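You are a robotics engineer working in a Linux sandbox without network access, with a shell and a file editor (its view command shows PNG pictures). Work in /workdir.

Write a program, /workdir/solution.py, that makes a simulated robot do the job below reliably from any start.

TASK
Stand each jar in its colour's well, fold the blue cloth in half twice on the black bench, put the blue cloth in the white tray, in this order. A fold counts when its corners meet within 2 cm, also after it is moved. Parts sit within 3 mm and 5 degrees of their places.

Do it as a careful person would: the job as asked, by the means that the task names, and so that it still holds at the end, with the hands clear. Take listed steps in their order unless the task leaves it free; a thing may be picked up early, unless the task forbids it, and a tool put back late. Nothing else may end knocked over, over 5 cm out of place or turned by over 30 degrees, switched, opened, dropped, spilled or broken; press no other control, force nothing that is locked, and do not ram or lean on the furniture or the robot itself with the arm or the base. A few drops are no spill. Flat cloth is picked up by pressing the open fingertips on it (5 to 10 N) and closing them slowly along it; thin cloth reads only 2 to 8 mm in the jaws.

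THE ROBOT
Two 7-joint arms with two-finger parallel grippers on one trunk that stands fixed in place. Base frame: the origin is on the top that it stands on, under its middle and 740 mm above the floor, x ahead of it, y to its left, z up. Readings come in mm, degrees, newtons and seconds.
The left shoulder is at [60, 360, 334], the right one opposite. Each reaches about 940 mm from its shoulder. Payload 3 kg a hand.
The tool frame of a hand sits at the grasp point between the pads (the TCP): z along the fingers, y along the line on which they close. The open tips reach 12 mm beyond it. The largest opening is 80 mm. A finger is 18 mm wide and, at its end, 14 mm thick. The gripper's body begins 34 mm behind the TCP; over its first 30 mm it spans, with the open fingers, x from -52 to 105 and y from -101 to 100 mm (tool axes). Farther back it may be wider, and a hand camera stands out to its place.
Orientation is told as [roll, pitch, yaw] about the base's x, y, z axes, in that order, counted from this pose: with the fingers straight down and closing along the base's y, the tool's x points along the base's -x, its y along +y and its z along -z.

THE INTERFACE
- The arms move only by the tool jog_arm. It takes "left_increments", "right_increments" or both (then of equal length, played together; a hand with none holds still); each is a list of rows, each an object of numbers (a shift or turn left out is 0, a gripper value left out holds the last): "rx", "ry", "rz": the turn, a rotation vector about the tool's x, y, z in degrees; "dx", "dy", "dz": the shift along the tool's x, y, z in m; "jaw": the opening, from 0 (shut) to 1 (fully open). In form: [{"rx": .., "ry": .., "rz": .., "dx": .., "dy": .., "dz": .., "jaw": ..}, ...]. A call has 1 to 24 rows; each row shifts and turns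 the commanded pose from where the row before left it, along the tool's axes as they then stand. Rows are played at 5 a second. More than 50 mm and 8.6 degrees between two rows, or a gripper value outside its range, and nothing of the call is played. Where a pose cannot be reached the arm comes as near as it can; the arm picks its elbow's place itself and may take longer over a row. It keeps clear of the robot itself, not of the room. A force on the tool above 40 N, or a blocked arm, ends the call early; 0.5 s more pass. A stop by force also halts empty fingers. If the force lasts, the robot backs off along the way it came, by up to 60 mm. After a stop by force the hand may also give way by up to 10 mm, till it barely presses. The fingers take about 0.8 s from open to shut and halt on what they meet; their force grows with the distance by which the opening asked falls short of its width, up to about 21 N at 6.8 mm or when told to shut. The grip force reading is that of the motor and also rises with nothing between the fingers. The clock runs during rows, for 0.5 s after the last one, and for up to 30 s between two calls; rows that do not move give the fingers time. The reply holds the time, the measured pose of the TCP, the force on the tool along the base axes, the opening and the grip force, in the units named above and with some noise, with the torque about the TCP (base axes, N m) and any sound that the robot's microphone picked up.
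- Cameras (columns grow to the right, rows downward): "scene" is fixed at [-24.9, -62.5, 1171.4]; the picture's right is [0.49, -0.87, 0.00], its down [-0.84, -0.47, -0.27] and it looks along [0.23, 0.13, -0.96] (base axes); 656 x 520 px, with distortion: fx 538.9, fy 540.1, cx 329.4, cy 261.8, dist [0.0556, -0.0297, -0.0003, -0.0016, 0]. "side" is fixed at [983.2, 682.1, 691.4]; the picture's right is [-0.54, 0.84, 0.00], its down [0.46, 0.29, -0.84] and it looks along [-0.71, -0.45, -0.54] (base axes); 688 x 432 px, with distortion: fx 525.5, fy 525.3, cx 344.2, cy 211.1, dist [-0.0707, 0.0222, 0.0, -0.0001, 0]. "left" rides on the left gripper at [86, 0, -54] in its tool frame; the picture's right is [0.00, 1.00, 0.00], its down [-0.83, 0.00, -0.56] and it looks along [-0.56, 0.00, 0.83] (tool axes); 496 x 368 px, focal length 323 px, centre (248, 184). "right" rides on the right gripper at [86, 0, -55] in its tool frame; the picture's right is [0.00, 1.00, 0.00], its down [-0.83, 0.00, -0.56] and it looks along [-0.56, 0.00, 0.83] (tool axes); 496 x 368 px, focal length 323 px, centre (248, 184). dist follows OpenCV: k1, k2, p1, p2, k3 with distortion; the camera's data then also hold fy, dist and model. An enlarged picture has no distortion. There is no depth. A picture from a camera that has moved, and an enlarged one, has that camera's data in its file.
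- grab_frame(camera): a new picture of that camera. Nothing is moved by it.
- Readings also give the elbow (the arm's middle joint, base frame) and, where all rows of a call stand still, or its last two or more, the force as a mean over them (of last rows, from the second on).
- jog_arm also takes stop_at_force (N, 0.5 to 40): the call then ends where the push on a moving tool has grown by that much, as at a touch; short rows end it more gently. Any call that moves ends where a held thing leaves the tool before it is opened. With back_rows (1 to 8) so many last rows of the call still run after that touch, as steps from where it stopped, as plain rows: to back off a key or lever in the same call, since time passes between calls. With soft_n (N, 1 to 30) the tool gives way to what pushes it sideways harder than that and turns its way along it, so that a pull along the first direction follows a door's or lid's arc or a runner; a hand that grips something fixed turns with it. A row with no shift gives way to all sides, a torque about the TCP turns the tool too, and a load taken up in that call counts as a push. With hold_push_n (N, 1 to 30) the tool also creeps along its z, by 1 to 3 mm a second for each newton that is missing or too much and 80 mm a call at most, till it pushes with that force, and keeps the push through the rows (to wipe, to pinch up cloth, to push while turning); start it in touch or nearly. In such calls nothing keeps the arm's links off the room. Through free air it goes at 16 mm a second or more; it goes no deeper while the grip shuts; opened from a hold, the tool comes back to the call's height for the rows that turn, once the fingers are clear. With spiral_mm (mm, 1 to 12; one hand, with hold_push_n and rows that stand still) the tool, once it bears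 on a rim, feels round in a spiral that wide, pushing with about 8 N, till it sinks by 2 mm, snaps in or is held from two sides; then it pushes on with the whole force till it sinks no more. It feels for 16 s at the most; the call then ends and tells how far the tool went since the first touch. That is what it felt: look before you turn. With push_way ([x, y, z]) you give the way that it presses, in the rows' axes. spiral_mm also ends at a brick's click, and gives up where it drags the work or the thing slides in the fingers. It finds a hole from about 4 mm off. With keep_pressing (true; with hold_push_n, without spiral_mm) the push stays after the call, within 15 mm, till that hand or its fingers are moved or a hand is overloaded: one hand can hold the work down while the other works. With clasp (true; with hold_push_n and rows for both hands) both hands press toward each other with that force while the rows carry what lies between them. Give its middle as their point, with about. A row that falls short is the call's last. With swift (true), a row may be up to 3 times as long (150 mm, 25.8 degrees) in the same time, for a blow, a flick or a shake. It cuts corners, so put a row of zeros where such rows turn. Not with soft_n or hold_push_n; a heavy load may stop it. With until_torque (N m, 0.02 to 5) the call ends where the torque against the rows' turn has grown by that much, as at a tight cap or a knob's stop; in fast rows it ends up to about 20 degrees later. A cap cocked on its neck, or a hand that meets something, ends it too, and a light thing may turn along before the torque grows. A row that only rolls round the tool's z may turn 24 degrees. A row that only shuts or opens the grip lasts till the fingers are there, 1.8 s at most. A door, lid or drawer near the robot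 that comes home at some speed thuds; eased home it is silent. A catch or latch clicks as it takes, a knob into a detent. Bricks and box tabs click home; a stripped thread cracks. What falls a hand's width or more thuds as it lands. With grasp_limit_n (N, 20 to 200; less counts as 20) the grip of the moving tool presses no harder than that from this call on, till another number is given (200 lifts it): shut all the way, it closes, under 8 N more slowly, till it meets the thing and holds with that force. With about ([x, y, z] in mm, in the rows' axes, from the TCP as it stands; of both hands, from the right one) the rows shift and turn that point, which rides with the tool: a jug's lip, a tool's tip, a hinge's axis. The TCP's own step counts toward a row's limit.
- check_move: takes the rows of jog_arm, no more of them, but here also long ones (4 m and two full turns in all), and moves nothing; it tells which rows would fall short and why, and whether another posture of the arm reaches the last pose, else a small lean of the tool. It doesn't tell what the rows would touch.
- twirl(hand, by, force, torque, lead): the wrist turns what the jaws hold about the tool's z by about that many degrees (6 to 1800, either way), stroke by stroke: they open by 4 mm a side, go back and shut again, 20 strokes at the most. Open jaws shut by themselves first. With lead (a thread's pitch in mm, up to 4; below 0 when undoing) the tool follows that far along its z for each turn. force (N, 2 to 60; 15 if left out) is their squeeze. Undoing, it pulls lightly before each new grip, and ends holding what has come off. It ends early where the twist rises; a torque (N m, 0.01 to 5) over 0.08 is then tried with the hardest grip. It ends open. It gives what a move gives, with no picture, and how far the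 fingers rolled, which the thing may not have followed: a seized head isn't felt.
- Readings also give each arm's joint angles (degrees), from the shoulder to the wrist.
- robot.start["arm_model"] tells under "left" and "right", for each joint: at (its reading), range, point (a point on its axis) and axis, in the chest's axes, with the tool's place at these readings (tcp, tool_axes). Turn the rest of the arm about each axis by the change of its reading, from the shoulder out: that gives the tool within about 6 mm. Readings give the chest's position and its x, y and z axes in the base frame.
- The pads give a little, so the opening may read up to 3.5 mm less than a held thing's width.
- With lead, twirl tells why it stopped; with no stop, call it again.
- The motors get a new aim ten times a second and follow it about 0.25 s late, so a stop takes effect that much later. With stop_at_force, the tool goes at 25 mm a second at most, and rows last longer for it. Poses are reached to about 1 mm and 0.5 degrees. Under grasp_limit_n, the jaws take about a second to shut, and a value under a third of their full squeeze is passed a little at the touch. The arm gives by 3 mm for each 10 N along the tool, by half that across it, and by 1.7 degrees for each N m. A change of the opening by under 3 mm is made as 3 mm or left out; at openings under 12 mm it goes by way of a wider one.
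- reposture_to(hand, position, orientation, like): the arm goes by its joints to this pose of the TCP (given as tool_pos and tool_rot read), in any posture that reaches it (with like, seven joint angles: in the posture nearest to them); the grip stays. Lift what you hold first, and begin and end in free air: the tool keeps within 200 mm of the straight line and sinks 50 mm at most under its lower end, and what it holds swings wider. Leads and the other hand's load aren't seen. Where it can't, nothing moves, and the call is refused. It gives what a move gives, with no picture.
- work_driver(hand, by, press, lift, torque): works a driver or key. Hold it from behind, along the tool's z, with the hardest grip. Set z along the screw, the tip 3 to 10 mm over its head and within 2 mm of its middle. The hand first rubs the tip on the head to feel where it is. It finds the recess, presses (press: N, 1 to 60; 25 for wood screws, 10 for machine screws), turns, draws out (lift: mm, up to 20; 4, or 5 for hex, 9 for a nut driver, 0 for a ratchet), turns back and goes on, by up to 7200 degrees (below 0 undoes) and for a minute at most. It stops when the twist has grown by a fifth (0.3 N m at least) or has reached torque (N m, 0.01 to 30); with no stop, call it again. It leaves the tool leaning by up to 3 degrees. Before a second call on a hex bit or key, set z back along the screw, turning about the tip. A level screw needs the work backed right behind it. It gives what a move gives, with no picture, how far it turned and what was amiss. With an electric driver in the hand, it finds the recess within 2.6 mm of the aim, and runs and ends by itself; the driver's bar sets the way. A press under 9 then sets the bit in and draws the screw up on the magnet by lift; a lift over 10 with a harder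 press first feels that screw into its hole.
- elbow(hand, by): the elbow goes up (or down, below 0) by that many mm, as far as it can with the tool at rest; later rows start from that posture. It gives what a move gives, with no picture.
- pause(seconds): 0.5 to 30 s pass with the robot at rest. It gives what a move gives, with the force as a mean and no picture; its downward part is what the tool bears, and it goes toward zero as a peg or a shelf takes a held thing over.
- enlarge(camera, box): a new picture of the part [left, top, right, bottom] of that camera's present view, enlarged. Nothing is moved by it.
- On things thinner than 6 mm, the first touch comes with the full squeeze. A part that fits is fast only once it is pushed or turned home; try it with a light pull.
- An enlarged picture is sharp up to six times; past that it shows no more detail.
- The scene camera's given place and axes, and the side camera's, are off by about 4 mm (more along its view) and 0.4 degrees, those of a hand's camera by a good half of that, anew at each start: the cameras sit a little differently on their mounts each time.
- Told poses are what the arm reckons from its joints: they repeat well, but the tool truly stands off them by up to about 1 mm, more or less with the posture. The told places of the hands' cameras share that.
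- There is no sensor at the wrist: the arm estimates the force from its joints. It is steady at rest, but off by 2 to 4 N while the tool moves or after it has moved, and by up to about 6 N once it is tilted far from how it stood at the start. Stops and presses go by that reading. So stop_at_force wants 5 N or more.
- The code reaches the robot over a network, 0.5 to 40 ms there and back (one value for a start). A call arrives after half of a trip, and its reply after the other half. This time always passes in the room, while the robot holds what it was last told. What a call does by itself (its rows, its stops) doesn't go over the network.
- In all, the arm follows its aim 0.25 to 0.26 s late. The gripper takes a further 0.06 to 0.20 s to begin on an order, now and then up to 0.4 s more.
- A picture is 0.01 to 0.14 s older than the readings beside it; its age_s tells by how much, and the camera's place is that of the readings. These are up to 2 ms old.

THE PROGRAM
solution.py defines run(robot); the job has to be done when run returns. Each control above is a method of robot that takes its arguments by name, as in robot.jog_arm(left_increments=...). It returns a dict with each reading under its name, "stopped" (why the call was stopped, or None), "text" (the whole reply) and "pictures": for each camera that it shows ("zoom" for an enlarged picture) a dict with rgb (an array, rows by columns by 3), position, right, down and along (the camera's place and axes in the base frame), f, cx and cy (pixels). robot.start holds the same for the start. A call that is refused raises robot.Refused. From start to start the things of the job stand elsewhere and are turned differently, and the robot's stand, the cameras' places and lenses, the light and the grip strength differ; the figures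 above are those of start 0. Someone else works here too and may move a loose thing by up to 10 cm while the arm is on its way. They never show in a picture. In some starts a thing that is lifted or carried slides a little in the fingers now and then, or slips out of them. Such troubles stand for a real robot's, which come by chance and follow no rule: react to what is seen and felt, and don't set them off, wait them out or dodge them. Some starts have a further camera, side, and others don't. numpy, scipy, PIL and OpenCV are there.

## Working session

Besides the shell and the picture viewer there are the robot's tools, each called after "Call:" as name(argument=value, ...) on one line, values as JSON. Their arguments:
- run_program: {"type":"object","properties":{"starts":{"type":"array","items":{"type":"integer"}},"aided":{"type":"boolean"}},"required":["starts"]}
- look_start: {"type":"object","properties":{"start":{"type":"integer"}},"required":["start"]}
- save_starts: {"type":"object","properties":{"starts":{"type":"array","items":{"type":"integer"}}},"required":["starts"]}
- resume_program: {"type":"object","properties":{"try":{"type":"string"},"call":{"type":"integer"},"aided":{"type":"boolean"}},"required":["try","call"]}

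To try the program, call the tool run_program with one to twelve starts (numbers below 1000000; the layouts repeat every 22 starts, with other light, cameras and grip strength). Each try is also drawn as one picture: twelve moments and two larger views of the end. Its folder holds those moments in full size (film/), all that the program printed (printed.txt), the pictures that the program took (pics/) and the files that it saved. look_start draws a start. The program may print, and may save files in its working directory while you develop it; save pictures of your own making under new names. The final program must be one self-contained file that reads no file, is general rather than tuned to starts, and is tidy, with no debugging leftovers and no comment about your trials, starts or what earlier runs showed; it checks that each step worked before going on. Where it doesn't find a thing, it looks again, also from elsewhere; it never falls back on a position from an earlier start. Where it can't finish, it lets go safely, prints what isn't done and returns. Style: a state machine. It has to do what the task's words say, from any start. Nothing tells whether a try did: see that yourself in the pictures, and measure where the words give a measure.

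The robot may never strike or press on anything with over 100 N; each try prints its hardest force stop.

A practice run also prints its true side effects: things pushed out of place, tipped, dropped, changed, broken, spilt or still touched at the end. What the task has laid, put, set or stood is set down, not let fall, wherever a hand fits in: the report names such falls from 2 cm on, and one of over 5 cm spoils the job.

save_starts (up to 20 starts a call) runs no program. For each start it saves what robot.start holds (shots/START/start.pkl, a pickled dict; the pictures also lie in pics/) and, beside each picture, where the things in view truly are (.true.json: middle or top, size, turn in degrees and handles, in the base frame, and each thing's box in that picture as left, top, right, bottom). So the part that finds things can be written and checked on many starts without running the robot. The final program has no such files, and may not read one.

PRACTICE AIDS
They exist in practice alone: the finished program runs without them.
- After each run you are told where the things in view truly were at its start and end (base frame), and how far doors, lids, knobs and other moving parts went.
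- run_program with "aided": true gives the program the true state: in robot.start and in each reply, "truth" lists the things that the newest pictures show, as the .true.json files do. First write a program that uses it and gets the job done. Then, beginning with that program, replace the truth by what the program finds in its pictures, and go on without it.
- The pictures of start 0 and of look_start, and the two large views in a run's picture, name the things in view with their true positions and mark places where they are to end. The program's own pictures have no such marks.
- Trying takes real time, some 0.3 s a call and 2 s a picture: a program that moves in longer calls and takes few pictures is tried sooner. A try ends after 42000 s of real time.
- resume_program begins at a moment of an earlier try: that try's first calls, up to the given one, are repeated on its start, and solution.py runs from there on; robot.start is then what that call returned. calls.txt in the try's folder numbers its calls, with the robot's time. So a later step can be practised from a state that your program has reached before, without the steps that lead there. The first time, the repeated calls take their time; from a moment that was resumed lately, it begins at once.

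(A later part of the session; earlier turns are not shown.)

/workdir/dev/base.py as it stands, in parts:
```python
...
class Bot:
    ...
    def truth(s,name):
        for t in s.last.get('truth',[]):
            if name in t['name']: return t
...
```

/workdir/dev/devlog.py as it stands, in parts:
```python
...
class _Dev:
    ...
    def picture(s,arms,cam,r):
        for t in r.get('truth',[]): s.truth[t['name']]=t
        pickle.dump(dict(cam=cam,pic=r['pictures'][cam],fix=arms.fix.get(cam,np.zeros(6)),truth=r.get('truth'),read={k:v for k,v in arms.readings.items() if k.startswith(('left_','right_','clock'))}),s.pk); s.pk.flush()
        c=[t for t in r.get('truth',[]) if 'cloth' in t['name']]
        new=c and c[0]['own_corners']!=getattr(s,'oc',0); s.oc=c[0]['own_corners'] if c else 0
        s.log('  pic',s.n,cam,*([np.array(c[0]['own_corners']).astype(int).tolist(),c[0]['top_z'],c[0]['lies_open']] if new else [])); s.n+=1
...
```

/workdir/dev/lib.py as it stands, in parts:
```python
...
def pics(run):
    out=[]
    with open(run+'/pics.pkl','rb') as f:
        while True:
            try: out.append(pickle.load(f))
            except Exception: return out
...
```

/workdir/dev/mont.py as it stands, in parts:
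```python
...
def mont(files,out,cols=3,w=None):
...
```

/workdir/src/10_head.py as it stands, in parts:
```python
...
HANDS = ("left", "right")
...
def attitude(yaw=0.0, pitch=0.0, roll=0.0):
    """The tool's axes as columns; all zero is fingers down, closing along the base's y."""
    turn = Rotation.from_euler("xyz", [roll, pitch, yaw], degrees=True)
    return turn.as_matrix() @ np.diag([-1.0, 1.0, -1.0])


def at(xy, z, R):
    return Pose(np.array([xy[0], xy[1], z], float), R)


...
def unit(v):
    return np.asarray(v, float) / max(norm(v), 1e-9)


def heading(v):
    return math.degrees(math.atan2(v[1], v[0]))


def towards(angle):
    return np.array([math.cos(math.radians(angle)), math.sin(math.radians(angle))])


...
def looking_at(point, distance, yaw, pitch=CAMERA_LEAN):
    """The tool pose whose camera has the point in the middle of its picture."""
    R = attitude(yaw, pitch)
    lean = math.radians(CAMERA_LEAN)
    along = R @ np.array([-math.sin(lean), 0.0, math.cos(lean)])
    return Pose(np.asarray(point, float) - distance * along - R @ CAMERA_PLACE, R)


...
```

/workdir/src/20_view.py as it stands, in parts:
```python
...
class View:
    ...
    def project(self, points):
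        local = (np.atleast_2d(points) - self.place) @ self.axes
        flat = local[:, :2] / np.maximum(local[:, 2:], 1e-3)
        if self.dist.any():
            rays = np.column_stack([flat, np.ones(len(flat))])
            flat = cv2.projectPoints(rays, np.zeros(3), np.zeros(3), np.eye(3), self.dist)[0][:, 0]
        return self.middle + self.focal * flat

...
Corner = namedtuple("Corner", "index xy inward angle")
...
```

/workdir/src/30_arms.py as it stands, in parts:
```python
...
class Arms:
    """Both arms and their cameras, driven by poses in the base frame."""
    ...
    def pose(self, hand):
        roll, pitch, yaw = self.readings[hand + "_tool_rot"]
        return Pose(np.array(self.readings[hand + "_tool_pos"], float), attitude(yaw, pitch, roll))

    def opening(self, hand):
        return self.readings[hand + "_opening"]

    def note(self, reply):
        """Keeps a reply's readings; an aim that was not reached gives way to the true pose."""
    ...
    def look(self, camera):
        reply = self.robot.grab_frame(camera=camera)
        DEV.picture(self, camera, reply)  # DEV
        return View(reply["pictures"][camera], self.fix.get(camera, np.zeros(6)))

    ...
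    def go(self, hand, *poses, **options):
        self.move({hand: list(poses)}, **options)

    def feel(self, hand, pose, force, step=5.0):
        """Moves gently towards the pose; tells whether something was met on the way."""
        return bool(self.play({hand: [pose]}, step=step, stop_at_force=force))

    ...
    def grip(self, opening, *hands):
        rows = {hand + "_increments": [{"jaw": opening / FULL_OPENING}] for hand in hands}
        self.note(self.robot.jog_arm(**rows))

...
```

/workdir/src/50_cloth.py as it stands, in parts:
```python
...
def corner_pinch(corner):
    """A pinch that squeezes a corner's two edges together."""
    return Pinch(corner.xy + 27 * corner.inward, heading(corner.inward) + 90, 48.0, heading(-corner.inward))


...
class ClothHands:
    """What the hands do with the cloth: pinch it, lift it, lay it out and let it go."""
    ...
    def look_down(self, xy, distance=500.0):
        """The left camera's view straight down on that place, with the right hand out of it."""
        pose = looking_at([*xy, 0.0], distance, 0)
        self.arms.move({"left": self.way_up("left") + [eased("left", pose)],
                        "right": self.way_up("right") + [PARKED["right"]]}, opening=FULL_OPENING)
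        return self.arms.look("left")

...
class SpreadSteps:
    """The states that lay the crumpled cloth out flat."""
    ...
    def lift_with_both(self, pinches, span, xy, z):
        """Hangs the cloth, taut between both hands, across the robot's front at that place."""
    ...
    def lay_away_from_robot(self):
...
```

```bash
cd /workdir; cat src/20_view.py src/50_cloth.py src/90_run.py
```

```text
# ---------------------------------------------------------------- pictures

class View:
    """One picture with its camera; `fix` corrects the camera's told place and axes."""

    def __init__(self, picture, fix=np.zeros(6)):
        self.picture = picture
        self.rgb = picture["rgb"]
        self.size = np.array(self.rgb.shape[1::-1])
        self.focal = np.array([picture["f"], picture.get("fy", picture["f"])])
        self.middle = np.array([picture["cx"], picture["cy"]]) - 0.5
        self.dist = np.asarray(picture.get("dist", np.zeros(5)), float)
        axes = np.column_stack([picture["right"], picture["down"], picture["along"]])
        self.place = np.asarray(picture["position"], float) + axes @ fix[:3]
        self.axes = axes @ Rotation.from_rotvec(fix[3:], degrees=True).as_matrix()
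        self._hsv = None

    def project(self, points):
        local = (np.atleast_2d(points) - self.place) @ self.axes
        flat = local[:, :2] / np.maximum(local[:, 2:], 1e-3)
        if self.dist.any():
            rays = np.column_stack([flat, np.ones(len(flat))])
            flat = cv2.projectPoints(rays, np.zeros(3), np.zeros(3), np.eye(3), self.dist)[0][:, 0]
        return self.middle + self.focal * flat

    def rays(self, pixels):
        flat = (np.atleast_2d(pixels).astype(float) - self.middle) / self.focal
        if self.dist.any():
            flat = cv2.undistortPoints(flat[:, None], np.eye(3), self.dist)[:, 0]
        return np.column_stack([flat, np.ones(len(flat))]) @ self.axes.T

    def on_level(self, pixels, z):
        """Where the rays through these pixels meet the level plane at height z."""
        rays = self.rays(pixels)
        return self.place + rays * ((z - self.place[2]) / np.minimum(rays[:, 2], -1e-3))[:, None]

    def shows(self, pixels, margin=1.0):
        return np.all((pixels >= margin) & (pixels <= self.size - 1 - margin), axis=-1)

    @property
    def hsv(self):
        """Hue, saturation and value after the colour cast is taken out."""
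        if self._hsv is None:
            rgb = cv2.GaussianBlur(self.rgb.astype(np.float32), (0, 0), 0.6)
            pixels = rgb[::3, ::3].reshape(-1, 3)
            high, low = pixels.max(1), pixels.min(1)
            grey = pixels[(high - low < 0.35 * high) & (high > 30) & (high < 235)]
            cast = np.median(grey / grey.mean(1, keepdims=True), 0) if len(grey) > 50 else 1.0
            self._hsv = cv2.cvtColor((rgb / cast / 255).astype(np.float32), cv2.COLOR_RGB2HSV)
        return self._hsv

    def mask(self, colour):
        hue, saturation, value = np.moveaxis(self.hsv, 2, 0)
        near = np.abs(wrapped(hue - HUES[colour])) < 22
        if colour == "blue":
            return near & (saturation > 0.3) & (saturation * value > 0.05)
        return near & (saturation > 0.22) & (saturation * value > 0.09)

    def outlines(self, colour, least=12):
        mask = cv2.morphologyEx(self.mask(colour).astype(np.uint8), cv2.MORPH_CLOSE, np.ones((3, 3)))
        found, _ = cv2.findContours(mask, cv2.RETR_EXTERNAL, cv2.CHAIN_APPROX_NONE)
        return [c[:, 0].astype(float) for c in found if len(c) >= least]

    def value_at(self, points):
        pixels = self.project(points)
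        pixels = np.rint(pixels[self.shows(pixels)]).astype(int)
        return self.hsv[pixels[:, 1], pixels[:, 0]]


FAN = np.array([towards(a) for a in range(0, 360, 10)])


def fit_outline(view, outline, model, guess, extra=lambda q: ()):
    """Fits a convex shape, model(parameters) -> points, to an outline by its extent in all
    directions; extra(parameters) gives further errors to keep small. Returns the parameters
    and the misfit in mm that most directions stay within."""
    reach = outline @ FAN.T
    free = view.shows(outline[reach.argmax(0)])
    if free.sum() < len(FAN) / 2:
        return np.asarray(guess, float), math.inf
    seen = reach.max(0)[free]
    scale = norm(model(guess).mean(0) - view.place) / view.focal[0]

    def misfit(q):
        bleed = 0.6 + 1.4 * math.tanh(q[-1])  # of the colour past the true edge, in pixels
        gaps = (view.project(model(q[:-1])) @ FAN[free].T).max(0) + bleed - seen
        return np.concatenate([gaps * scale, extra(q[:-1]), [0.3 * q[-1]]])

    fit = least_squares(misfit, [*guess, 0.0], loss="cauchy", f_scale=0.5 + 0.5 * scale, max_nfev=30)
    return fit.x[:-1], float(np.percentile(np.abs(fit.fun[:len(seen)]), 75)) / max(1.0, scale)


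def best_fit(view, colour, height, model, tolerance):
    """The place of the patch of that colour that fits model(xy) best, or None."""
    best = None
    for outline in view.outlines(colour):
        xy, misfit = fit_outline(view, outline, model, view.on_level(outline, height).mean(0)[:2])
        if misfit < tolerance:
            best, tolerance = xy, misfit
    return best


def lid_points(top, axis=UP):
    return np.vstack([circle(top, LID_RADIUS - 0.6, axis), circle(top - axis, LID_RADIUS, axis),
                      circle(top - LID_HEIGHT * axis, LID_RADIUS, axis)])


def find_ring(view, colour):
    """The middle of that colour's well, or None."""
    return best_fit(view, colour, HOLDER_TOP, lambda xy: circle([*xy, HOLDER_TOP], RING_RADIUS), 0.7)


def find_lid(view, colour, top=JAR_HEIGHT):
    """The axis of that colour's jar if it stands upright with its top at that height."""
    return best_fit(view, colour, top, lambda xy: lid_points(np.array([*xy, top])), 1.2)


def find_seated_jar(view, colour):
    """The middle of that colour's well if that colour's lid stands over it, else None."""
    def lid(xy):
        return lid_points(np.array([*xy, WELL_FLOOR + JAR_HEIGHT]))

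    xy = best_fit(view, colour, HOLDER_TOP,
                  lambda xy: np.vstack([lid(xy), circle([*xy, HOLDER_TOP], RING_RADIUS)]), 1.2)
    if xy is None:
        return None
    hole = view.value_at(np.vstack([circle([*xy, HOLDER_TOP], r) for r in (6, 12)]))[:, 2]
    ring = view.value_at(circle([*xy, HOLDER_TOP], RING_RADIUS - 2.5))[:, 2]
    return xy if len(hole) and np.percentile(hole, 25) > 0.5 * np.median(ring) else None


def foot_offset(view, pose, drop):
    """How far the foot of the jar in the fingers, `drop` below the TCP, stands off the TCP's
    plumb line. It is told by the white body's end against the dark; None if none is seen."""
    near = unit(np.append((view.place - pose.p)[:2], 0.0))
    spans = np.arange(FOOT_RADIUS - 16, FOOT_RADIUS + 12, 0.1)
    edges = []
    for aside in (-3.0, 0.0, 3.0):
        line = pose.p - drop * UP + aside * np.cross(UP, near) + spans[:, None] * near
        _, saturation, value = view.value_at(line).T
        white = value * (1 - saturation)
        dark = np.flatnonzero(white < 0.55 * np.median(white[:30]))
        if len(white) == len(spans) and len(dark) and dark[0] > 30:
            edges.append(spans[dark[0]] - math.sqrt(FOOT_RADIUS ** 2 - aside ** 2))
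    return float(np.median(edges)) * near[:2] if len(edges) > 1 else None


def calibrated(pictures):
    """The correction of a hand's camera that makes its views of the wells agree."""
    sightings = []
    for picture in pictures:
        view = View(picture)
        for colour in JAR_COLOURS:
            xy = find_ring(view, colour)
            if xy is not None and view.shows(view.project(circle([*xy, HOLDER_TOP], RING_RADIUS))).all():
                sightings.append((colour, picture, xy, view.project([*xy, HOLDER_TOP])))
    colours = sorted({s[0] for s in sightings})
    if len(sightings) < len(colours) + 4:
        return None

    def misfit(q):
        wells = dict(zip(colours, q[6:].reshape(-1, 2)))
        gaps = [View(picture, q[:6]).on_level(pixel, HOLDER_TOP)[0, :2] - wells[colour]
                for colour, picture, _, pixel in sightings]
        return np.concatenate([np.ravel(gaps) / 0.3, q[:3] / (2.0, 2.0, 3.5), q[3:6] / 0.35])

    guess = [np.mean([s[2] for s in sightings if s[0] == c], 0) for c in colours]
    fit = least_squares(misfit, np.concatenate([np.zeros(6), *guess]))
    return fit.x[:6] if np.abs(fit.fun).max() < 6 else None


def find_cloth(view):
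    """The outline of the largest blue thing, carried onto the bench top, or None."""
    outlines = [view.on_level(o, CLOTH_THICKNESS)[:, :2] for o in view.outlines("blue", 60)]
    outlines = [o for o in outlines if np.abs(o.mean(0) - WORK_MIDDLE).max() < 600]
    return max(outlines, key=area, default=None)


Corner = namedtuple("Corner", "index xy inward angle")


class Shape:
    """The cloth's outline on the bench, as evenly spaced points going anticlockwise."""
    SPACING = 2.0

    def __init__(self, outline):
        if cv2.contourArea(np.float32(outline), oriented=True) < 0:
            outline = outline[::-1]
        smooth = sum(np.roll(outline, k, 0) for k in range(-2, 3)) / 5
        closed = np.vstack([smooth, smooth[:1]])
        run = np.append(0, np.cumsum(np.linalg.norm(np.diff(closed, axis=0), axis=1)))
        marks = np.arange(0, run[-1], self.SPACING)
        self.points = np.column_stack([np.interp(marks, run, c) for c in closed.T])
        self.area = area(self.points)
        middle, sides, self.turn = cv2.minAreaRect(np.float32(self.points))
        self.middle, self.sides = np.array(middle), np.array(sides)

    def stretch(self, index, length):
        """The points from that one on for that length; backwards if it is negative."""
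        steps = np.arange(int(abs(length) / self.SPACING) + 1) * int(np.sign(length))
        return self.points[(index + steps) % len(self.points)]

    def corner_at(self, index):
        xy = self.points[index]
        ahead, back = (unit(self.stretch(index, way)[-8:].mean(0) - xy) for way in (44, -44))
        angle = (heading(back) - heading(ahead)) % 360
        return Corner(index, xy, towards(heading(ahead) + angle / 2), angle)

    def corners(self, widest=125):
        every = [self.corner_at(index) for index in range(len(self.points))]
        angles = np.array([corner.angle for corner in every])
        sharpest = np.min([np.roll(angles, k) for k in range(-15, 16)], 0)
        return [c for c, least in zip(every, sharpest) if c.angle == least and c.angle < widest]

    def straight_run(self, corner, way, tolerance=5.0):
        """How far the outline runs straight from a corner, forwards (1) or backwards (-1)."""
        for length in range(30, 340, 6):
            points = self.stretch(corner.index, way * length)
            if gap_to_line(points, points[0], points[-1]).max() > tolerance + length / 60:
                break
        return length - 6

    def ends(self):
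        """The two points of the outline that are farthest apart, as corners."""
        gaps = np.linalg.norm(self.points[:, None] - self.points, axis=2)
        return [self.corner_at(index) for index in np.unravel_index(gaps.argmax(), gaps.shape)]

    def bulge(self, first, second):
        """How far the outline from one corner on to the other strays from a straight line."""
        length = (second.index - first.index) % len(self.points) * self.SPACING
        return gap_to_line(self.stretch(first.index, length), first.xy, second.xy).max()


# ---------------------------------------------------------------- the cloth

Pinch = namedtuple("Pinch", "xy across opening outward")  # across: heading of the closing line

LANE_X = 400.0
HOVER_Z, RELEASE_Z = 105.0, 18.0


def corner_pinch(corner):
    """A pinch that squeezes a corner's two edges together."""
    return Pinch(corner.xy + 27 * corner.inward, heading(corner.inward) + 90, 48.0, heading(-corner.inward))


def edge_pinch(xy, inward):
    """A pinch that pushes an edge up against a finger standing beside the cloth."""
    return Pinch(xy + 20 * inward, heading(inward), 64.0, heading(-inward))


class ClothHands:
    """What the hands do with the cloth: pinch it, lift it, lay it out and let it go."""

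    def __init__(self, arms):
        self.arms = arms
        self.holding = []

    def park(self, hand):
        if norm(self.arms.aim[hand].p - PARKED[hand].p) > 20:
            self.arms.go(hand, *self.way_up(hand), PARKED[hand])

    def way_up(self, hand):
        now = self.arms.aim[hand]
        return [eased(hand, at(now.p, max(now.p[2], HOVER_Z), now.R))]

    def look_down(self, xy, distance=500.0):
        """The left camera's view straight down on that place, with the right hand out of it."""
        pose = looking_at([*xy, 0.0], distance, 0)
        self.arms.move({"left": self.way_up("left") + [eased("left", pose)],
                        "right": self.way_up("right") + [PARKED["right"]]}, opening=FULL_OPENING)
        return self.arms.look("left")

    def approaches(self, pinches, turns):
        """The ways to come over these pinches, {hand: pinch}, easiest first. Each hand must be
        able to go on turning by turns[hand] with the cloth in it."""
        def yaws(hand):
            ease = lambda yaw: max(abs(yaw + turn - EASY_YAW[hand]) for turn in (0, turns[hand]))
            fitting = [(pinches[hand].across + 90) % 180 + half for half in (-360, -180, 0, 180)]
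            return [(ease(yaw), yaw) for yaw in fitting if ease(yaw) < 165]

        for choice in sorted(itertools.product(*map(yaws, pinches)), key=lambda c: sum(e for e, _ in c)):
            ways = {}
            for (hand, pinch), (_, yaw) in zip(pinches.items(), choice):
                R = attitude(yaw)
                ways[hand] = self.way_up(hand) + [eased(hand, at(pinch.xy, HOVER_Z, R)), at(pinch.xy, 27, R)]
            yield ways

    def pinch(self, pinches, turns=None):
        """Presses the open fingertips on the cloth and closes them slowly along it.
        Returns False, and moves nothing, if the places cannot be reached."""
        arms = self.arms
        for hand in set(HANDS) - set(pinches):
            self.park(hand)
        ways = next((w for w in self.approaches(pinches, turns or Counter()) if arms.can_reach(w)), None)
        if ways is None:
            return False
        opening = {hand: pinch.opening for hand, pinch in pinches.items()}
        arms.move(ways, opening=opening)
        self.holding = list(pinches)
        arms.press_and_close(opening)
        DEV.log("pinched", {h: (p.xy.round(), round(p.across), arms.opening(h)) for h, p in pinches.items()})  # DEV
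        self.check_hold()
        return True

    def check_hold(self):
        if any(self.arms.opening(hand) < 0.8 for hand in self.holding):
            raise Trouble("the cloth is not in the fingers")

    def carry(self, ways, step=40.0):
        self.arms.move({hand: [eased(hand, pose) for pose in way] for hand, way in ways.items()}, step=step)
        self.check_hold()

    def let_go(self):
        if self.holding:
            self.arms.grip(40, *self.holding)
            self.arms.move({hand: self.way_up(hand) for hand in self.holding})
        self.holding = []


class SpreadSteps:
    """The states that lay the crumpled cloth out flat."""

    def __init__(self, hands, holder_end):
        self.hands, self.arms = hands, hands.arms
        self.flat_y = holder_end + 20 + CLOTH_SIDE / 2
        self.middle = np.array([340.0, 200.0])
        self.shape = None
        self.rounds = 0

    def inspect(self):
        """Looks down on the cloth and chooses the move that opens it further."""
        view = self.hands.look_down(np.clip(self.middle, (340, -120), (420, 260)))
        outline = find_cloth(view)
        if outline is None:
            raise Trouble("the cloth is not in view")
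        shape = self.shape = Shape(outline)
        self.middle = shape.middle
        DEV.log("shape", round(shape.area / 900), shape.middle.round(), shape.sides.round(), [(c.xy.round().tolist(), round(c.angle), shape.straight_run(c, -1), shape.straight_run(c, 1)) for c in shape.corners()])  # DEV
        self.rounds += 1
        if self.rounds > 7 or shape.area > 0.93 * CLOTH_SIDE ** 2:
            return None
        if self.whole_edges():
            return self.lift_by_edge
        first, second = shape.ends()
        if norm(first.xy - second.xy) > 365 and self.rounds > 2:
            return self.lift_by_end_and_side
        return self.lift_by_end

    def whole_edges(self):
        """Pairs of corners with one of the cloth's edges between them, frontmost first."""
        corners = [c for c in self.shape.corners() if c.angle > 55]
        pairs = [(a, b) for a, b in itertools.permutations(corners, 2)
                 if 255 < norm(a.xy - b.xy) < 312 and self.shape.bulge(a, b) < 25]
        return sorted(pairs, key=lambda pair: -unit(pair[1].xy - pair[0].xy)[1])

    def neatness(self, corner):
        runs = [min(self.shape.straight_run(corner, way), 120) for way in (-1, 1)]
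        return sum(runs) - 3 * abs(corner.angle - 90)

    def lift_by_end(self):
        """Lifts one end and draws the cloth out along the bench: its far end is then a corner."""
        ends = sorted(self.shape.ends(), key=self.neatness, reverse=True)
        if self.rounds == 1:
            ends.sort(key=lambda end: end.xy[1])
        for end, hand in itertools.product(ends, ("right", "left")):
            pinch = corner_pinch(end)
            way = 1.0 if end.inward[1] < 0 else -1.0
            turn = wrapped(90 * way - pinch.outward)
            if self.hands.pinch({hand: pinch}, {hand: turn}):
                break
        else:
            raise Trouble("no end of the cloth can be reached")
        now = self.arms.aim[hand]
        R = turned(now.R, turn)
        self.hands.carry({hand: [at(now.p, 120, now.R), at((LANE_X, -200 * way), 450, R)]})
        self.arms.wait(0.6)
        self.hands.carry({hand: [at((LANE_X, 225 * way), RELEASE_Z + 6, R),
                                 at((LANE_X, 250 * way), RELEASE_Z, R)]}, step=35.0)
        self.hands.let_go()
        self.middle = np.array([LANE_X, 50 * way])
        return self.inspect

    def lift_by_end_and_side(self):
        """Holds one end and an edge near the other, so that a third corner hangs out alone."""
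        shape = self.shape
        tail, head = sorted(shape.ends(), key=self.neatness, reverse=True)
        runs = {way: shape.straight_run(tail, way) for way in (-1, 1)}
        way = max(runs, key=runs.get)
        side = shape.stretch(tail.index, way * np.clip(runs[way] - 15, 60, 200))
        along = unit(side[-1] - side[-15])
        pinches = [corner_pinch(head), edge_pinch(side[-1], towards(heading(along) + 90 * way))]
        span = math.hypot(CLOTH_SIDE, CLOTH_SIDE - norm(side[-1] - side[0])) - 45
        self.lift_with_both(pinches, span, (510.0, 0.0), 290.0)
        self.lay_towards_robot()
        return self.inspect

    def lift_by_edge(self):
        first, second = self.whole_edges()[0]
        pinches = [corner_pinch(first), corner_pinch(second)]
        if unit(second.xy - first.xy)[1] > 0:
            self.lift_with_both(pinches, CLOTH_SIDE - 38, (330.0, self.flat_y), 330.0)
            self.lay_away_from_robot()
        else:
            self.lift_with_both(pinches, CLOTH_SIDE - 38, (510.0, 0.0), 330.0)
            self.lay_towards_robot()
        return self.inspect

    def lift_with_both(self, pinches, span, xy, z):
        """Hangs the cloth, taut between both hands, across the robot's front at that place."""
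        arms = self.arms
        right, left = sorted(pinches, key=lambda pinch: pinch.xy[1])
        turn = wrapped(90 - heading(left.xy - right.xy))
        if not self.hands.pinch({"left": left, "right": right}, dict.fromkeys(HANDS, turn)):
            raise Trouble("the cloth's corners cannot be reached")
        start = dict(arms.aim)
        width = min(norm(left.xy - right.xy), span)
        middle = (left.xy + right.xy) / 2

        def across(hand, share, height, width):
            line = towards(90 - (1 - share) * turn) * SIDE[hand] * width / 2
            return at(middle + share * (np.array(xy) - middle) + line, height, turned(start[hand].R, share * turn))

        self.hands.carry({hand: [across(hand, 0.1, 110, width), across(hand, 0.5, (110 + z) / 2, width),
                                 across(hand, 1, z, width)] for hand in HANDS})
        stopped = arms.play({hand: [eased(hand, across(hand, 1, z, span + 10))] for hand in HANDS}, step=4.0, stop_at_force=5)
        DEV.log("stretched", round(width), round(span), round(norm(arms.pose("left").p - arms.pose("right").p)), stopped)  # DEV
        self.hands.check_hold()
        arms.look("left")  # DEV

    def lay_towards_robot(self):
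        start = dict(self.arms.aim)
        self.hands.carry({hand: [at((285, now.p[1]), now.p[2] - 225, now.R), at((278, now.p[1]), RELEASE_Z + 6, now.R)]
                          for hand, now in start.items()}, step=35.0)
        self.hands.let_go()
        self.middle = np.array([390.0, 0.0])

    def lay_away_from_robot(self):
        start = dict(self.arms.aim)
        self.hands.carry({hand: [at((200, now.p[1]), now.p[2] - 15, turned(now.R, 0, 30))] for hand, now in start.items()}, step=30.0)
        self.arms.wait(0.6)
        self.hands.carry({hand: [at((330, now.p[1]), 175, turned(now.R, 0, 30)), at((465, now.p[1]), 35, turned(now.R, 0, 10)),
                                 at((490, now.p[1]), RELEASE_Z, now.R)] for hand, now in start.items()}, step=30.0)
        self.hands.let_go()
        self.middle = np.array([360.0, self.flat_y])

    def recover(self):
        arms = self.arms
        if self.hands.holding:
            self.hands.let_go()
        return self.inspect


# ---------------------------------------------------------------- the state machine

def work(robot, part, state, steps):
    """Runs one part's states until one names no successor; tells whether that was reached."""
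    for _ in range(steps):
        DEV.log("STATE", state.__name__)  # DEV
        try:
            state = state()
        except (Trouble, robot.Refused) as trouble:
            DEV.log("TROUBLE", trouble)  # DEV
            state = part.recover
        if state is None:
            return True
    return False
```

```bash
cd /workdir; cat dev/devlog.py dev/build.py dev/lib.py dev/mont.py dev/show.sh; python3 dev/build.py dev/x4.py; tail -5 solution.py; sed -n 120,135p runs/009_start0/calls.txt
```

```text
import pickle, time, numpy as np
class _Dev:
    def __init__(s):
        s.f=open('log.txt','w',buffering=1); s.n=0; s.t=time.time(); s.truth={}; s.pk=open('pics.pkl','wb')
    def log(s,*a):
        with np.printoptions(precision=1,suppress=True,linewidth=200): print(*a,file=s.f)
    def reply(s,arms,r):
        t=time.time(); L=arms.readings
        for h in ('left','right'):
            q=np.radians(L[h+'_joint angles']); x=60+316*np.sin(q[1])*np.cos(q[0])
            if x<-120 or q[3]>np.radians(172): s.log('WARN posture',h,round(x),L[h+'_joint angles'],L[h+'_tool_pos'])
        s.log('  t%.1f (%.0fs)'%(L['clock'],t-s.t),*[f"{h[0].upper()} {np.round(L[h+'_tool_pos']).astype(int).tolist()}{np.round(L[h+'_tool_rot']).astype(int).tolist()} F{np.round(L[h+'_wrist_force']).astype(int).tolist()} o{L[h+'_opening']} q{np.round(L[h+'_joint angles']).astype(int).tolist()}".replace(', ',',') for h in ('left','right')],r['stopped'] or '', *[f'{k}={r[k]}' for k in r if 'sound' in k or 'short' in k or 'heard' in k]); s.t=t
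    def picture(s,arms,cam,r):
        for t in r.get('truth',[]): s.truth[t['name']]=t
        pickle.dump(dict(cam=cam,pic=r['pictures'][cam],fix=arms.fix.get(cam,np.zeros(6)),truth=r.get('truth'),read={k:v for k,v in arms.readings.items() if k.startswith(('left_','right_','clock'))}),s.pk); s.pk.flush()
        c=[t for t in r.get('truth',[]) if 'cloth' in t['name']]
        new=c and c[0]['own_corners']!=getattr(s,'oc',0); s.oc=c[0]['own_corners'] if c else 0
        s.log('  pic',s.n,cam,*([np.array(c[0]['own_corners']).astype(int).tolist(),c[0]['top_z'],c[0]['lies_open']] if new else [])); s.n+=1
DEV=_Dev()
import sys,glob,re
final='final' in sys.argv
extra=[a for a in sys.argv[1:] if a.endswith('.py')]
txt=''.join(open(f).read() for f in sorted(glob.glob('/workdir/src/*.py')))
if final:
    txt=''.join(l for l in txt.splitlines(True) if not l.rstrip().endswith('# DEV'))
else:
    txt=txt.replace('HANDS = (','import sys; sys.path.insert(0,"/workdir/dev")\nfrom devlog import DEV\nHANDS = (',1)
    for e in extra: txt+='\n\n'+open(e).read()
open('/workdir/solution.py','w').write(txt.rstrip()+'\n')
compile(txt,'solution.py','exec')
import glob,pickle,sys,types
import numpy as np
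class _N:
    truth={}
    def __getattr__(s,k): return lambda *a,**k: None
S=types.ModuleType('S'); S.DEV=_N()
exec(compile(''.join(open(f).read() for f in sorted(glob.glob('/workdir/src/*.py'))),'src','exec'),S.__dict__)
def pics(run):
    out=[]
    with open(run+'/pics.pkl','rb') as f:
        while True:
            try: out.append(pickle.load(f))
            except Exception: return out
def view(d): return S.View(d['pic'],d['fix'])
import sys,cv2,numpy as np,os
def mont(files,out,cols=3,w=None):
    ims=[cv2.imread(f) if isinstance(f,str) else f for f in files]
    w=w or max(i.shape[1] for i in ims)
    ims2=[]
    for f,i in zip(files,ims):
        i=cv2.resize(i,(w,int(i.shape[0]*w/i.shape[1])),interpolation=cv2.INTER_AREA if i.shape[1]>w else cv2.INTER_CUBIC)
        if isinstance(f,str): cv2.putText(i,os.path.basename(f)[:-4],(4,16),0,0.5,(0,255,255),1)
        ims2.append(i)
    h=max(i.shape[0] for i in ims2)
    ims2=[np.pad(i,((0,h-i.shape[0]),(0,0),(0,0))) for i in ims2]
    while len(ims2)%cols: ims2.append(np.zeros_like(ims2[0]))
    cv2.imwrite(out,np.vstack([np.hstack(ims2[k:k+cols]) for k in range(0,len(ims2),cols)]))
if __name__=='__main__':
    mont(sys.argv[3:],'/workdir/view/m.png',int(sys.argv[1]),int(sys.argv[2]))
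#!/bin/bash
# show.sh RUN [from-pattern]
for d in /workdir/runs/$1_*; do echo "== $(basename $d) $(grep '^  t' $d/log.txt | tail -1 | cut -d' ' -f3)"; grep -h 'TROUBLE\|WARN' $d/log.txt | sort | uniq -c | cut -c1-150 | head -5; sed -n "/${2:-JARS}/,\$p" $d/log.txt | grep -v '^  t\|^  pic [0-9]* [a-z]*$\|STATE inspect\|WARN' | sed 's/array(//g; s/np.float64(//g; s/\.0\b//g; s/, /,/g' | cut -c1-${3:-170}; done
    A.go('left',looking_at([*(d+u*40),0],230,-90,-20))
    test(A,'corner48 film',d+27*u,heading(u)+90,48,film=True)
    d,u=D(); test(A,'mid80 film',d+110*u,heading(u)+90,80,film=True)
    d,u=D(); test(A,'corner70 in25',d+25*u,heading(u)+90,70)
    d,u=D(); test(A,'corner80 in45',d+45*u,heading(u)+90,80)
120 168.4 s jog_arm
121 171.0 s jog_arm
122 173.1 s jog_arm
123 173.1 s grab_frame
124 176.0 s jog_arm
125 177.2 s jog_arm
126 178.5 s jog_arm
127 182.9 s jog_arm
128 182.9 s grab_frame
129 183.0 s check_move
130 188.5 s jog_arm
131 199.0 s jog_arm
132 201.2 s jog_arm
133 202.3 s jog_arm
134 207.0 s jog_arm
135 207.0 s grab_frame
```

Call:
resume_program(try="009_start0", call=127, aided=true)

```text
start 0: the program crashed; ended at 191 s after 3 calls; force stops 2, the hardest at 40 N; side effects: none; picture: runs/010_start0/film.png
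truly, at the start (base frame, mm): rough paste jar middle [458.0, -19.0, 22.0], turned 77.0 degrees; coarse paste jar middle [306.0, 77.0, 22.0], turned -15.0 degrees; medium paste jar middle [220.0, -320.0, 22.0], turned -169.0 degrees; fine paste jar middle [330.0, -69.0, 22.0], turned 76.0 degrees; blue cloth middle [294.0, 280.0, 19.0], its own corners [[286.0, 163.0, 1.0], [239.0, 288.0, 1.0], [284.0, 389.0, 1.0], [322.0, 305.0, 61.0]], 26% lying open; black bench top [150.0, 200.0, 0.0], turned 90.0 degrees; tray top [339.0, 538.0, 4.0], turned 101.0 degrees; white tray middle [339.0, 538.0, 15.0], turned 101.0 degrees; paste holder middle [200.0, -120.0, 12.0], turned 90.0 degrees
truly, at the end (base frame, mm): rough paste jar middle [195.0, -210.0, 28.0], turned 62.0 degrees; coarse paste jar middle [196.0, -150.0, 28.0], turned -30.0 degrees; medium paste jar middle [196.0, -90.0, 28.0], turned -154.0 degrees; fine paste jar middle [196.0, -30.0, 28.0], turned 64.0 degrees; blue cloth middle [327.0, 40.0, 6.0], its own corners [[264.0, -161.0, 13.0], [255.0, 88.0, 1.0], [350.0, 237.0, 1.0], [501.0, -20.0, 1.0]], 65% lying open; black bench top [150.0, 200.0, 0.0], turned 90.0 degrees; tray top [339.0, 538.0, 4.0], turned 101.0 degrees; paste holder middle [200.0, -120.0, 12.0], turned 90.0 degrees
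Traceback (most recent call last):
  File "solution.py", line 1014, in run
    test(A,'corner48 film',d+27*u,heading(u)+90,48,film=True)
    ~~~~^^^^^^^^^^^^^^^^^^^^^^^^^^^^^^^^^^^^^^^^^^^^^^^^^^^^^
  File "solution.py", line 997, in test
    A.go(hand,at(A.aim[hand].p,max(50,A.aim[hand].p[2]),A.aim[hand].R),at(xy,50,R),at(xy,20,R),opening=w)
    ~~~~^^^^^^^^^^^^^^^^^^^^^^^^^^^^^^^^^^^^^^^^^^^^^^^^^^^^^^^^^^^^^^^^^^^^^^^^^^^^^^^^^^^^^^^^^^^^^^^^^
  File "solution.py", line 474, in go
    self.move({hand: list(poses)}, **options)
    ~~~~~~~~~^^^^^^^^^^^^^^^^^^^^^^^^^^^^^^^^
  File "solution.py", line 471, in move
    raise Trouble("a move ended early: %s" % stopped)
<run_path>.Trouble: a move ended early: stopped in row 22 (right hand): the force on the tool passed its limit at 40 N (the readings are from after the stop) (hand on the other arm); the commanded pose is now the measured one
```

```bash
cd /workdir; cat > dev/x4.py <<'EOF'
def close(A,hand,w,force,step,still=2,mode='fast'):
    rows=[{'dz':0.00002}]*still+[({'dz':0.00002} if mode=='fast' else {})|{'jaw':float(o)/80} for o in np.arange(w-step,12,-step)]+[{'jaw':0.},{}]
    for k in range(0,len(rows),24):
        A.note(A.robot.jog_arm(**{hand+'_increments':rows[k:k+24]},**({'hold_push_n':force} if force else {})))
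def zoom(A,xy,cam='left',half=70):
    v=A.look(cam) if not hasattr(A,'lv') else A.lv
    A.lv=v
    u=v.project([*xy,10])[0]
    r=A.robot.enlarge(camera=cam,box=[int(u[0]-half),int(u[1]-half*.75),int(u[0]+half),int(u[1]+half*.75)])
    r['pictures'][cam]=r['pictures']['zoom']; DEV.picture(A,cam,r)
def test(A,name,xy,across,w,force=7,step=4,mode='fast',pitch=0,z=None,film=False):
    hand='right'; yaw=(across+90-0)%180; R=attitude(yaw,pitch)
    A.go(hand,at(A.aim[hand].p,max(50,A.aim[hand].p[2]),A.aim[hand].R),at(xy,50,R),at(xy,20,R),opening=w)
    if z is None: A.feel(hand,at(xy,9,R),5,step=1.5)
    else: A.go(hand,at(xy,z,R),step=2)
    if film:
        for o in np.linspace(w,13,5)[1:]:
            zoom(A,xy); A.note(A.robot.jog_arm(right_increments=[{'dz':0.00002,'jaw':float(o)/80},{}],hold_push_n=force))
        zoom(A,xy); A.note(A.robot.jog_arm(right_increments=[{'jaw':0},{}],hold_push_n=force))
    else: close(A,hand,w,force,step,mode=mode)
    zoom(A,xy)
    DEV.log('RESULT',name,A.opening(hand),A.pose(hand).p[2],A.readings['stopped'])
    A.grip(w,hand)
def run(robot):
    A=Arms(robot); A.look('left')
    def D():
        oc=np.array(DEV.truth['blue cloth']['own_corners'])[:,:2]; return oc[3],unit(unit(oc[0]-oc[3])+unit(oc[2]-oc[3]))
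    d,u=D()
    A.go('left',looking_at([*(d+u*40),0],400,-90,-25))
    test(A,'corner48 film',d+27*u,heading(u)+90,48,film=True)
    d,u=D(); test(A,'mid80 film',d+110*u,heading(u)+90,80,film=True)
    d,u=D(); test(A,'corner70 in25',d+25*u,heading(u)+90,70)
    d,u=D(); test(A,'corner80 in45',d+45*u,heading(u)+90,80)
EOF
python3 dev/build.py dev/x4.py
```

```text
(no output)
```

Call:
resume_program(try="009_start0", call=127, aided=true)

```text
start 0: the program ran to its end; ended at 244 s after 41 calls; force stops 0; side effects: pk cloth is still touched; picture: runs/011_start0/film.png
truly, at the start (base frame, mm): rough paste jar middle [458.0, -19.0, 22.0], turned 77.0 degrees; coarse paste jar middle [306.0, 77.0, 22.0], turned -15.0 degrees; medium paste jar middle [220.0, -320.0, 22.0], turned -169.0 degrees; fine paste jar middle [330.0, -69.0, 22.0], turned 76.0 degrees; blue cloth middle [294.0, 280.0, 19.0], its own corners [[286.0, 163.0, 1.0], [239.0, 288.0, 1.0], [284.0, 389.0, 1.0], [322.0, 305.0, 61.0]], 26% lying open; black bench top [150.0, 200.0, 0.0], turned 90.0 degrees; tray top [339.0, 538.0, 4.0], turned 101.0 degrees; white tray middle [339.0, 538.0, 15.0], turned 101.0 degrees; paste holder middle [200.0, -120.0, 12.0], turned 90.0 degrees
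truly, at the end (base frame, mm): rough paste jar middle [195.0, -210.0, 28.0], turned 62.0 degrees; coarse paste jar middle [196.0, -150.0, 28.0], turned -30.0 degrees; medium paste jar middle [196.0, -90.0, 28.0], turned -154.0 degrees; fine paste jar middle [196.0, -30.0, 28.0], turned 64.0 degrees; blue cloth middle [358.0, 30.0, 7.0], its own corners [[279.0, -163.0, 11.0], [255.0, 88.0, 1.0], [417.0, 211.0, 1.0], [534.0, -58.0, 1.0]], 70% lying open; black bench top [150.0, 200.0, 0.0], turned 90.0 degrees; tray top [339.0, 538.0, 4.0], turned 101.0 degrees; paste holder middle [200.0, -120.0, 12.0], turned 90.0 degrees; white tray middle [339.0, 538.0, 15.0], turned 101.0 degrees
```

```bash
cd /workdir; grep -v '^  pic [0-9]* [a-z]*$' runs/011_start0/log.txt | sed 's/L \[.*\] R /R /; s/ q\[[^]]*\]//' | cut -c1-150; python3 - <<'EOF'
import sys; sys.path.insert(0,'dev')
from lib import *; from mont import mont
P=pics('runs/011_start0'); print(len(P),[p['pic']['rgb'].shape for p in P][:4])
mont([p['pic']['rgb'][...,::-1].copy() for p in P],'view/m.png',4,380)
EOF
```

```text
  pic 0 left [[264, -161, 13], [255, 88, 1], [350, 237, 1], [501, -20, 1]] 26.0 0.65
  t186.0 (15s) R [489,-600,400][0,0,0] F[-1,0,2] o79.9 
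  t191.3 (11s) R [474,-16,16][0,0,166] F[-1,0,1] o48.0 
  t192.7 (9s) R [475,-14,14][0,0,166] F[0,0,1] o48.0 stopped in row 4 (right hand): the force on the tool changed by as much as was asked; the command
  pic 1 left [[264, -161, 13], [255, 88, 1], [350, 237, 1], [502, -19, 1]] 26.0 0.65
  t194.0 (12s) R [475,-15,14][0,0,166] F[0,2,5] o38.1 
  pic 3 left [[264, -162, 13], [255, 88, 1], [350, 237, 1], [503, -22, 1]] 26.0 0.65
  t195.7 (16s) R [475,-15,14][0,0,166] F[-2,1,8] o30.4 
  pic 4 left [[263, -162, 13], [255, 88, 1], [350, 237, 1], [505, -22, 1]] 25.0 0.65
  t196.8 (11s) R [475,-14,14][0,0,166] F[0,0,8] o20.9 
  pic 5 left [[263, -162, 14], [255, 88, 1], [352, 237, 1], [505, -23, 1]] 26.0 0.65
  t198.9 (18s) R [475,-14,14][0,0,166] F[1,0,8] o12.0 
  pic 6 left [[265, -162, 14], [255, 88, 1], [353, 237, 1], [505, -23, 1]] 25.0 0.64
  t200.4 (20s) R [475,-15,14][0,0,165] F[1,0,5] o0.0 
  pic 7 left [[263, -166, 7], [255, 88, 1], [364, 237, 1], [506, -23, 1]] 24.0 0.66
RESULT corner48 film 0.0 14.3 None
  t202.2 (17s) R [475,-15,15][0,0,165] F[0,0,1] o47.7 
  t203.5 (10s) R [400,6,18][0,0,165] F[-1,0,1] o79.8 
  t205.1 (14s) R [400,6,14][0,0,164] F[-1,0,2] o79.7 stopped in row 5 (right hand): the force on the tool changed by as much as was asked; the command
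  pic 8 left [[262, -163, 11], [255, 88, 1], [365, 238, 1], [517, -20, 1]] 24.0 0.7
  t206.7 (13s) R [400,7,14][0,0,165] F[-3,1,8] o63.1 
  pic 9 left [[264, -164, 9], [255, 88, 1], [370, 236, 1], [517, -19, 1]] 24.0 0.68
  t208.7 (18s) R [400,6,14][0,0,165] F[-2,0,8] o46.8 
  pic 10 left [[274, -164, 10], [255, 88, 1], [379, 229, 1], [505, -27, 1]] 23.0 0.65
  t210.8 (19s) R [400,7,14][0,0,165] F[-2,-1,8] o29.8 
  pic 11 left [[280, -164, 5], [255, 88, 1], [388, 222, 1], [493, -26, 1]] 31.0 0.61
  t212.3 (16s) R [400,6,14][0,0,165] F[-2,-1,7] o14.1 
  pic 12 left [[284, -163, 6], [255, 88, 1], [394, 216, 1], [487, -8, 7]] 40.0 0.59
  t213.8 (19s) R [400,7,14][0,0,164] F[-1,0,8] o2.8 
  pic 13 left [[304, -159, 3], [255, 88, 1], [398, 212, 1], [484, -16, 8]] 40.0 0.58
RESULT mid80 film 2.8 14.1 None
  t215.8 (22s) R [400,6,14][0,0,164] F[-1,-1,0] o79.9 
  t217.2 (10s) R [459,-10,17][0,0,164] F[0,0,1] o70.0 
  t218.6 (13s) R [460,-10,15][0,0,165] F[-1,0,1] o69.9 stopped in row 5 (right hand): the force on the tool changed by as much as was asked; the comma
  t230.3 (95s) R [460,-9,14][0,0,165] F[-1,0,7] o4.3 
  pic 14 left [[271, -163, 3], [255, 88, 1], [392, 224, 1], [488, -25, 39]] 39.0 0.64
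RESULT corner70 in25 4.3 14.4 None
  t232.2 (18s) R [460,-9,15][0,0,165] F[0,0,1] o70.1 
  t233.3 (10s) R [445,-11,18][0,0,162] F[-1,0,2] o79.9 
  t234.9 (12s) R [445,-10,14][0,0,162] F[-1,-1,3] o79.9 stopped in row 5 (right hand): the force on the tool changed by as much as was asked; the comm
  t241.8 (60s) R [446,-10,14][0,0,162] F[0,-2,8] o3.1 
  pic 15 left [[297, -164, 4], [255, 88, 1], [414, 212, 1], [496, 12, 33]] 39.0 0.64
RESULT corner80 in45 3.1 14.2 None
  t243.6 (23s) R [446,-10,15][0,0,162] F[1,-1,1] o79.9 
16 [(368, 496, 3), (368, 496, 3), (368, 496, 3), (368, 496, 3)]
```

View /workdir/view/m.png

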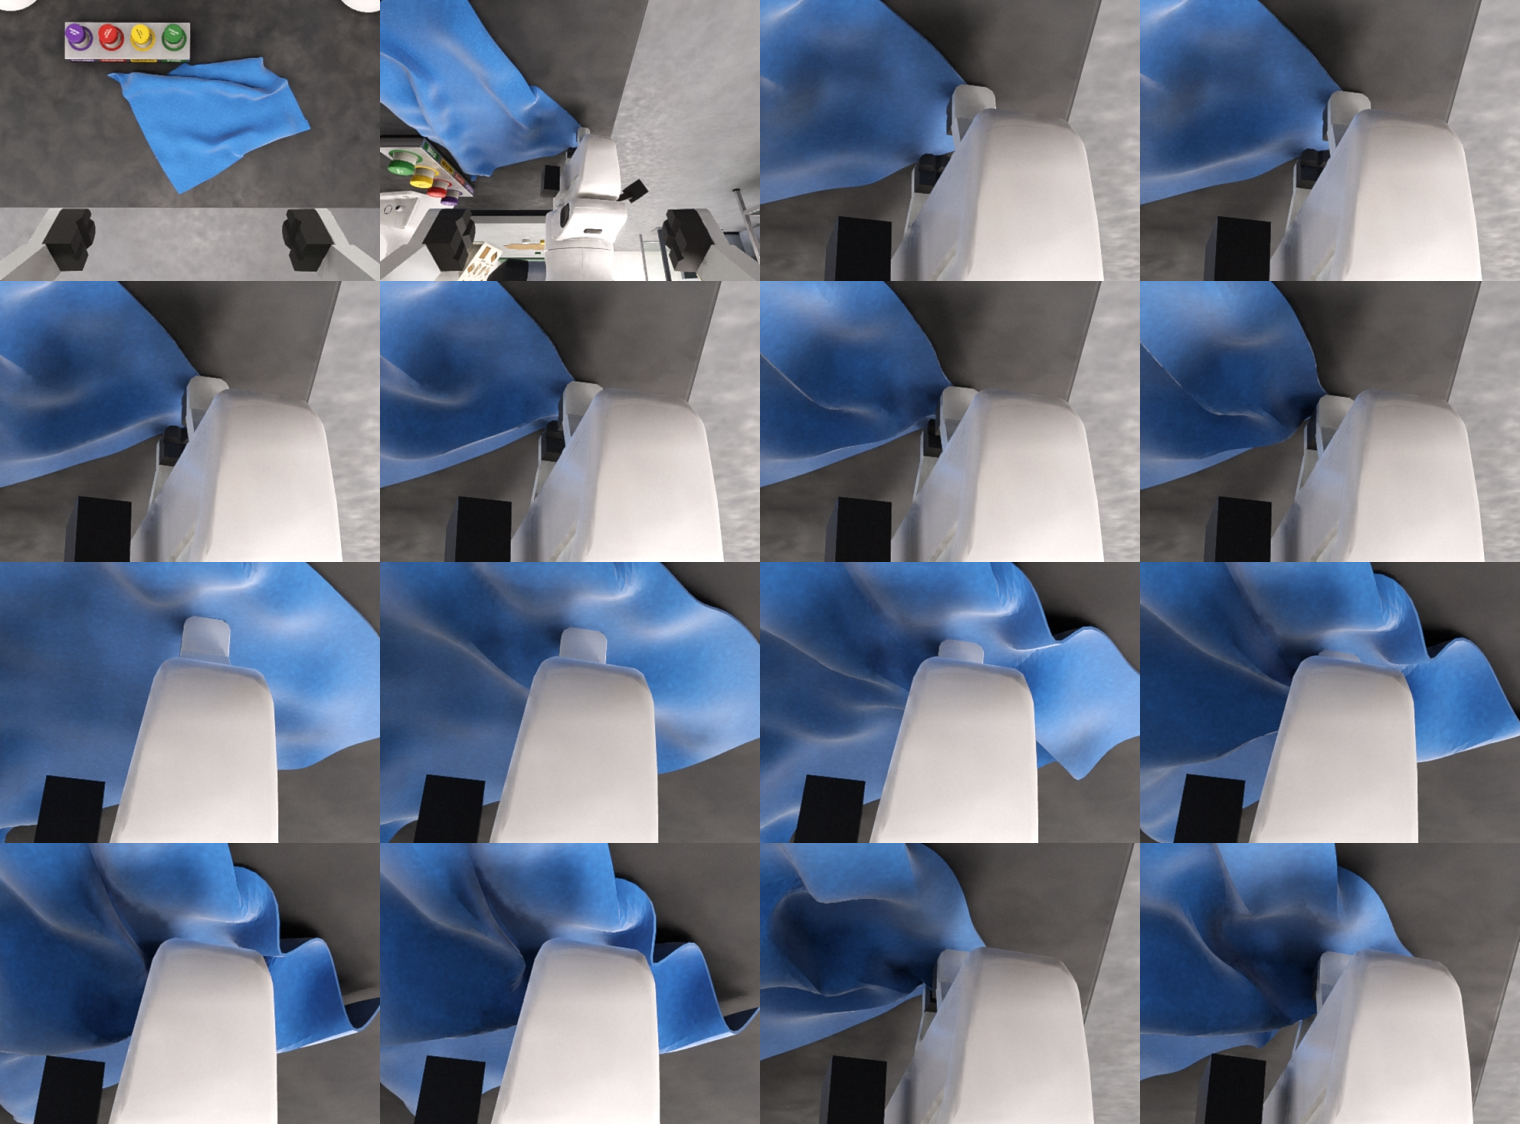

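```bash
cd /workdir; which gcc cc g++ clang tcc rustc go 2>/dev/null; python3 -c "import numba" 2>&1 | tail -1; cat > dev/x5.py <<'EOF'
def zoom(A,p,cam='side',half=110):
    if not hasattr(A,'lv'): A.lv={}
    if cam not in A.lv or cam in HANDS: A.lv[cam]=A.look(cam)
    u=A.lv[cam].project(p)[0]
    r=A.robot.enlarge(camera=cam,box=[int(u[0]-half),int(u[1]-half*.75),int(u[0]+half),int(u[1]+half*.75)])
    r['pictures'][cam]=r['pictures']['zoom']; DEV.picture(A,cam,r)
def OC(): return np.array(DEV.truth['blue cloth']['own_corners'])[:,:2]
def corner(k):
    oc=OC(); return Corner(0,oc[k],unit(unit(oc[k-1]-oc[k])+unit(oc[(k+1)%4]-oc[k])),90)
def run(robot):
    A=Arms(robot); A.look('left'); H=ClothHands(A); H.check_hold=lambda:None
    S=SpreadSteps(H,0)
    c2,c3=corner(2),corner(3)
    c2=c2._replace(inward=towards(-120)); c3=c3._replace(inward=towards(165))
    DEV.log(c2,c3)
    pin=[corner_pinch(c2),corner_pinch(c3)]
    old=H.pinch
    def pinch(*a):
        r=old(*a); A.look('left'); A.look('right'); return r
    H.pinch=pinch
    S.lift_with_both(pin,262,(330.,170.),330.)
    A.look('right'); zoom(A,[330,170,190],'side',150)
    S.lay_away_from_robot()
    H.look_down((360,170))
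EOF
python3 dev/build.py dev/x5.py
```

```text
ModuleNotFoundError: No module named 'numba'
```

Call:
resume_program(try="009_start0", call=127, aided=true)

```text
start 0: the program ran to its end; ended at 217 s after 19 calls; force stops 0; side effects: none; picture: runs/012_start0/film.png
truly, at the start (base frame, mm): rough paste jar middle [458.0, -19.0, 22.0], turned 77.0 degrees; coarse paste jar middle [306.0, 77.0, 22.0], turned -15.0 degrees; medium paste jar middle [220.0, -320.0, 22.0], turned -169.0 degrees; fine paste jar middle [330.0, -69.0, 22.0], turned 76.0 degrees; blue cloth middle [294.0, 280.0, 19.0], its own corners [[286.0, 163.0, 1.0], [239.0, 288.0, 1.0], [284.0, 389.0, 1.0], [322.0, 305.0, 61.0]], 26% lying open; black bench top [150.0, 200.0, 0.0], turned 90.0 degrees; tray top [339.0, 538.0, 4.0], turned 101.0 degrees; white tray middle [339.0, 538.0, 15.0], turned 101.0 degrees; paste holder middle [200.0, -120.0, 12.0], turned 90.0 degrees
truly, at the end (base frame, mm): rough paste jar middle [195.0, -210.0, 28.0], turned 62.0 degrees; coarse paste jar middle [196.0, -150.0, 28.0], turned -30.0 degrees; medium paste jar middle [196.0, -90.0, 28.0], turned -154.0 degrees; fine paste jar middle [196.0, -30.0, 28.0], turned 64.0 degrees; blue cloth middle [321.0, 288.0, 14.0], its own corners [[118.0, 271.0, 1.0], [259.0, 323.0, 25.0], [542.0, 312.0, 1.0], [274.0, 339.0, 1.0]], 37% lying open; black bench top [150.0, 200.0, 0.0], turned 90.0 degrees; tray top [339.0, 538.0, 4.0], turned 101.0 degrees
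```

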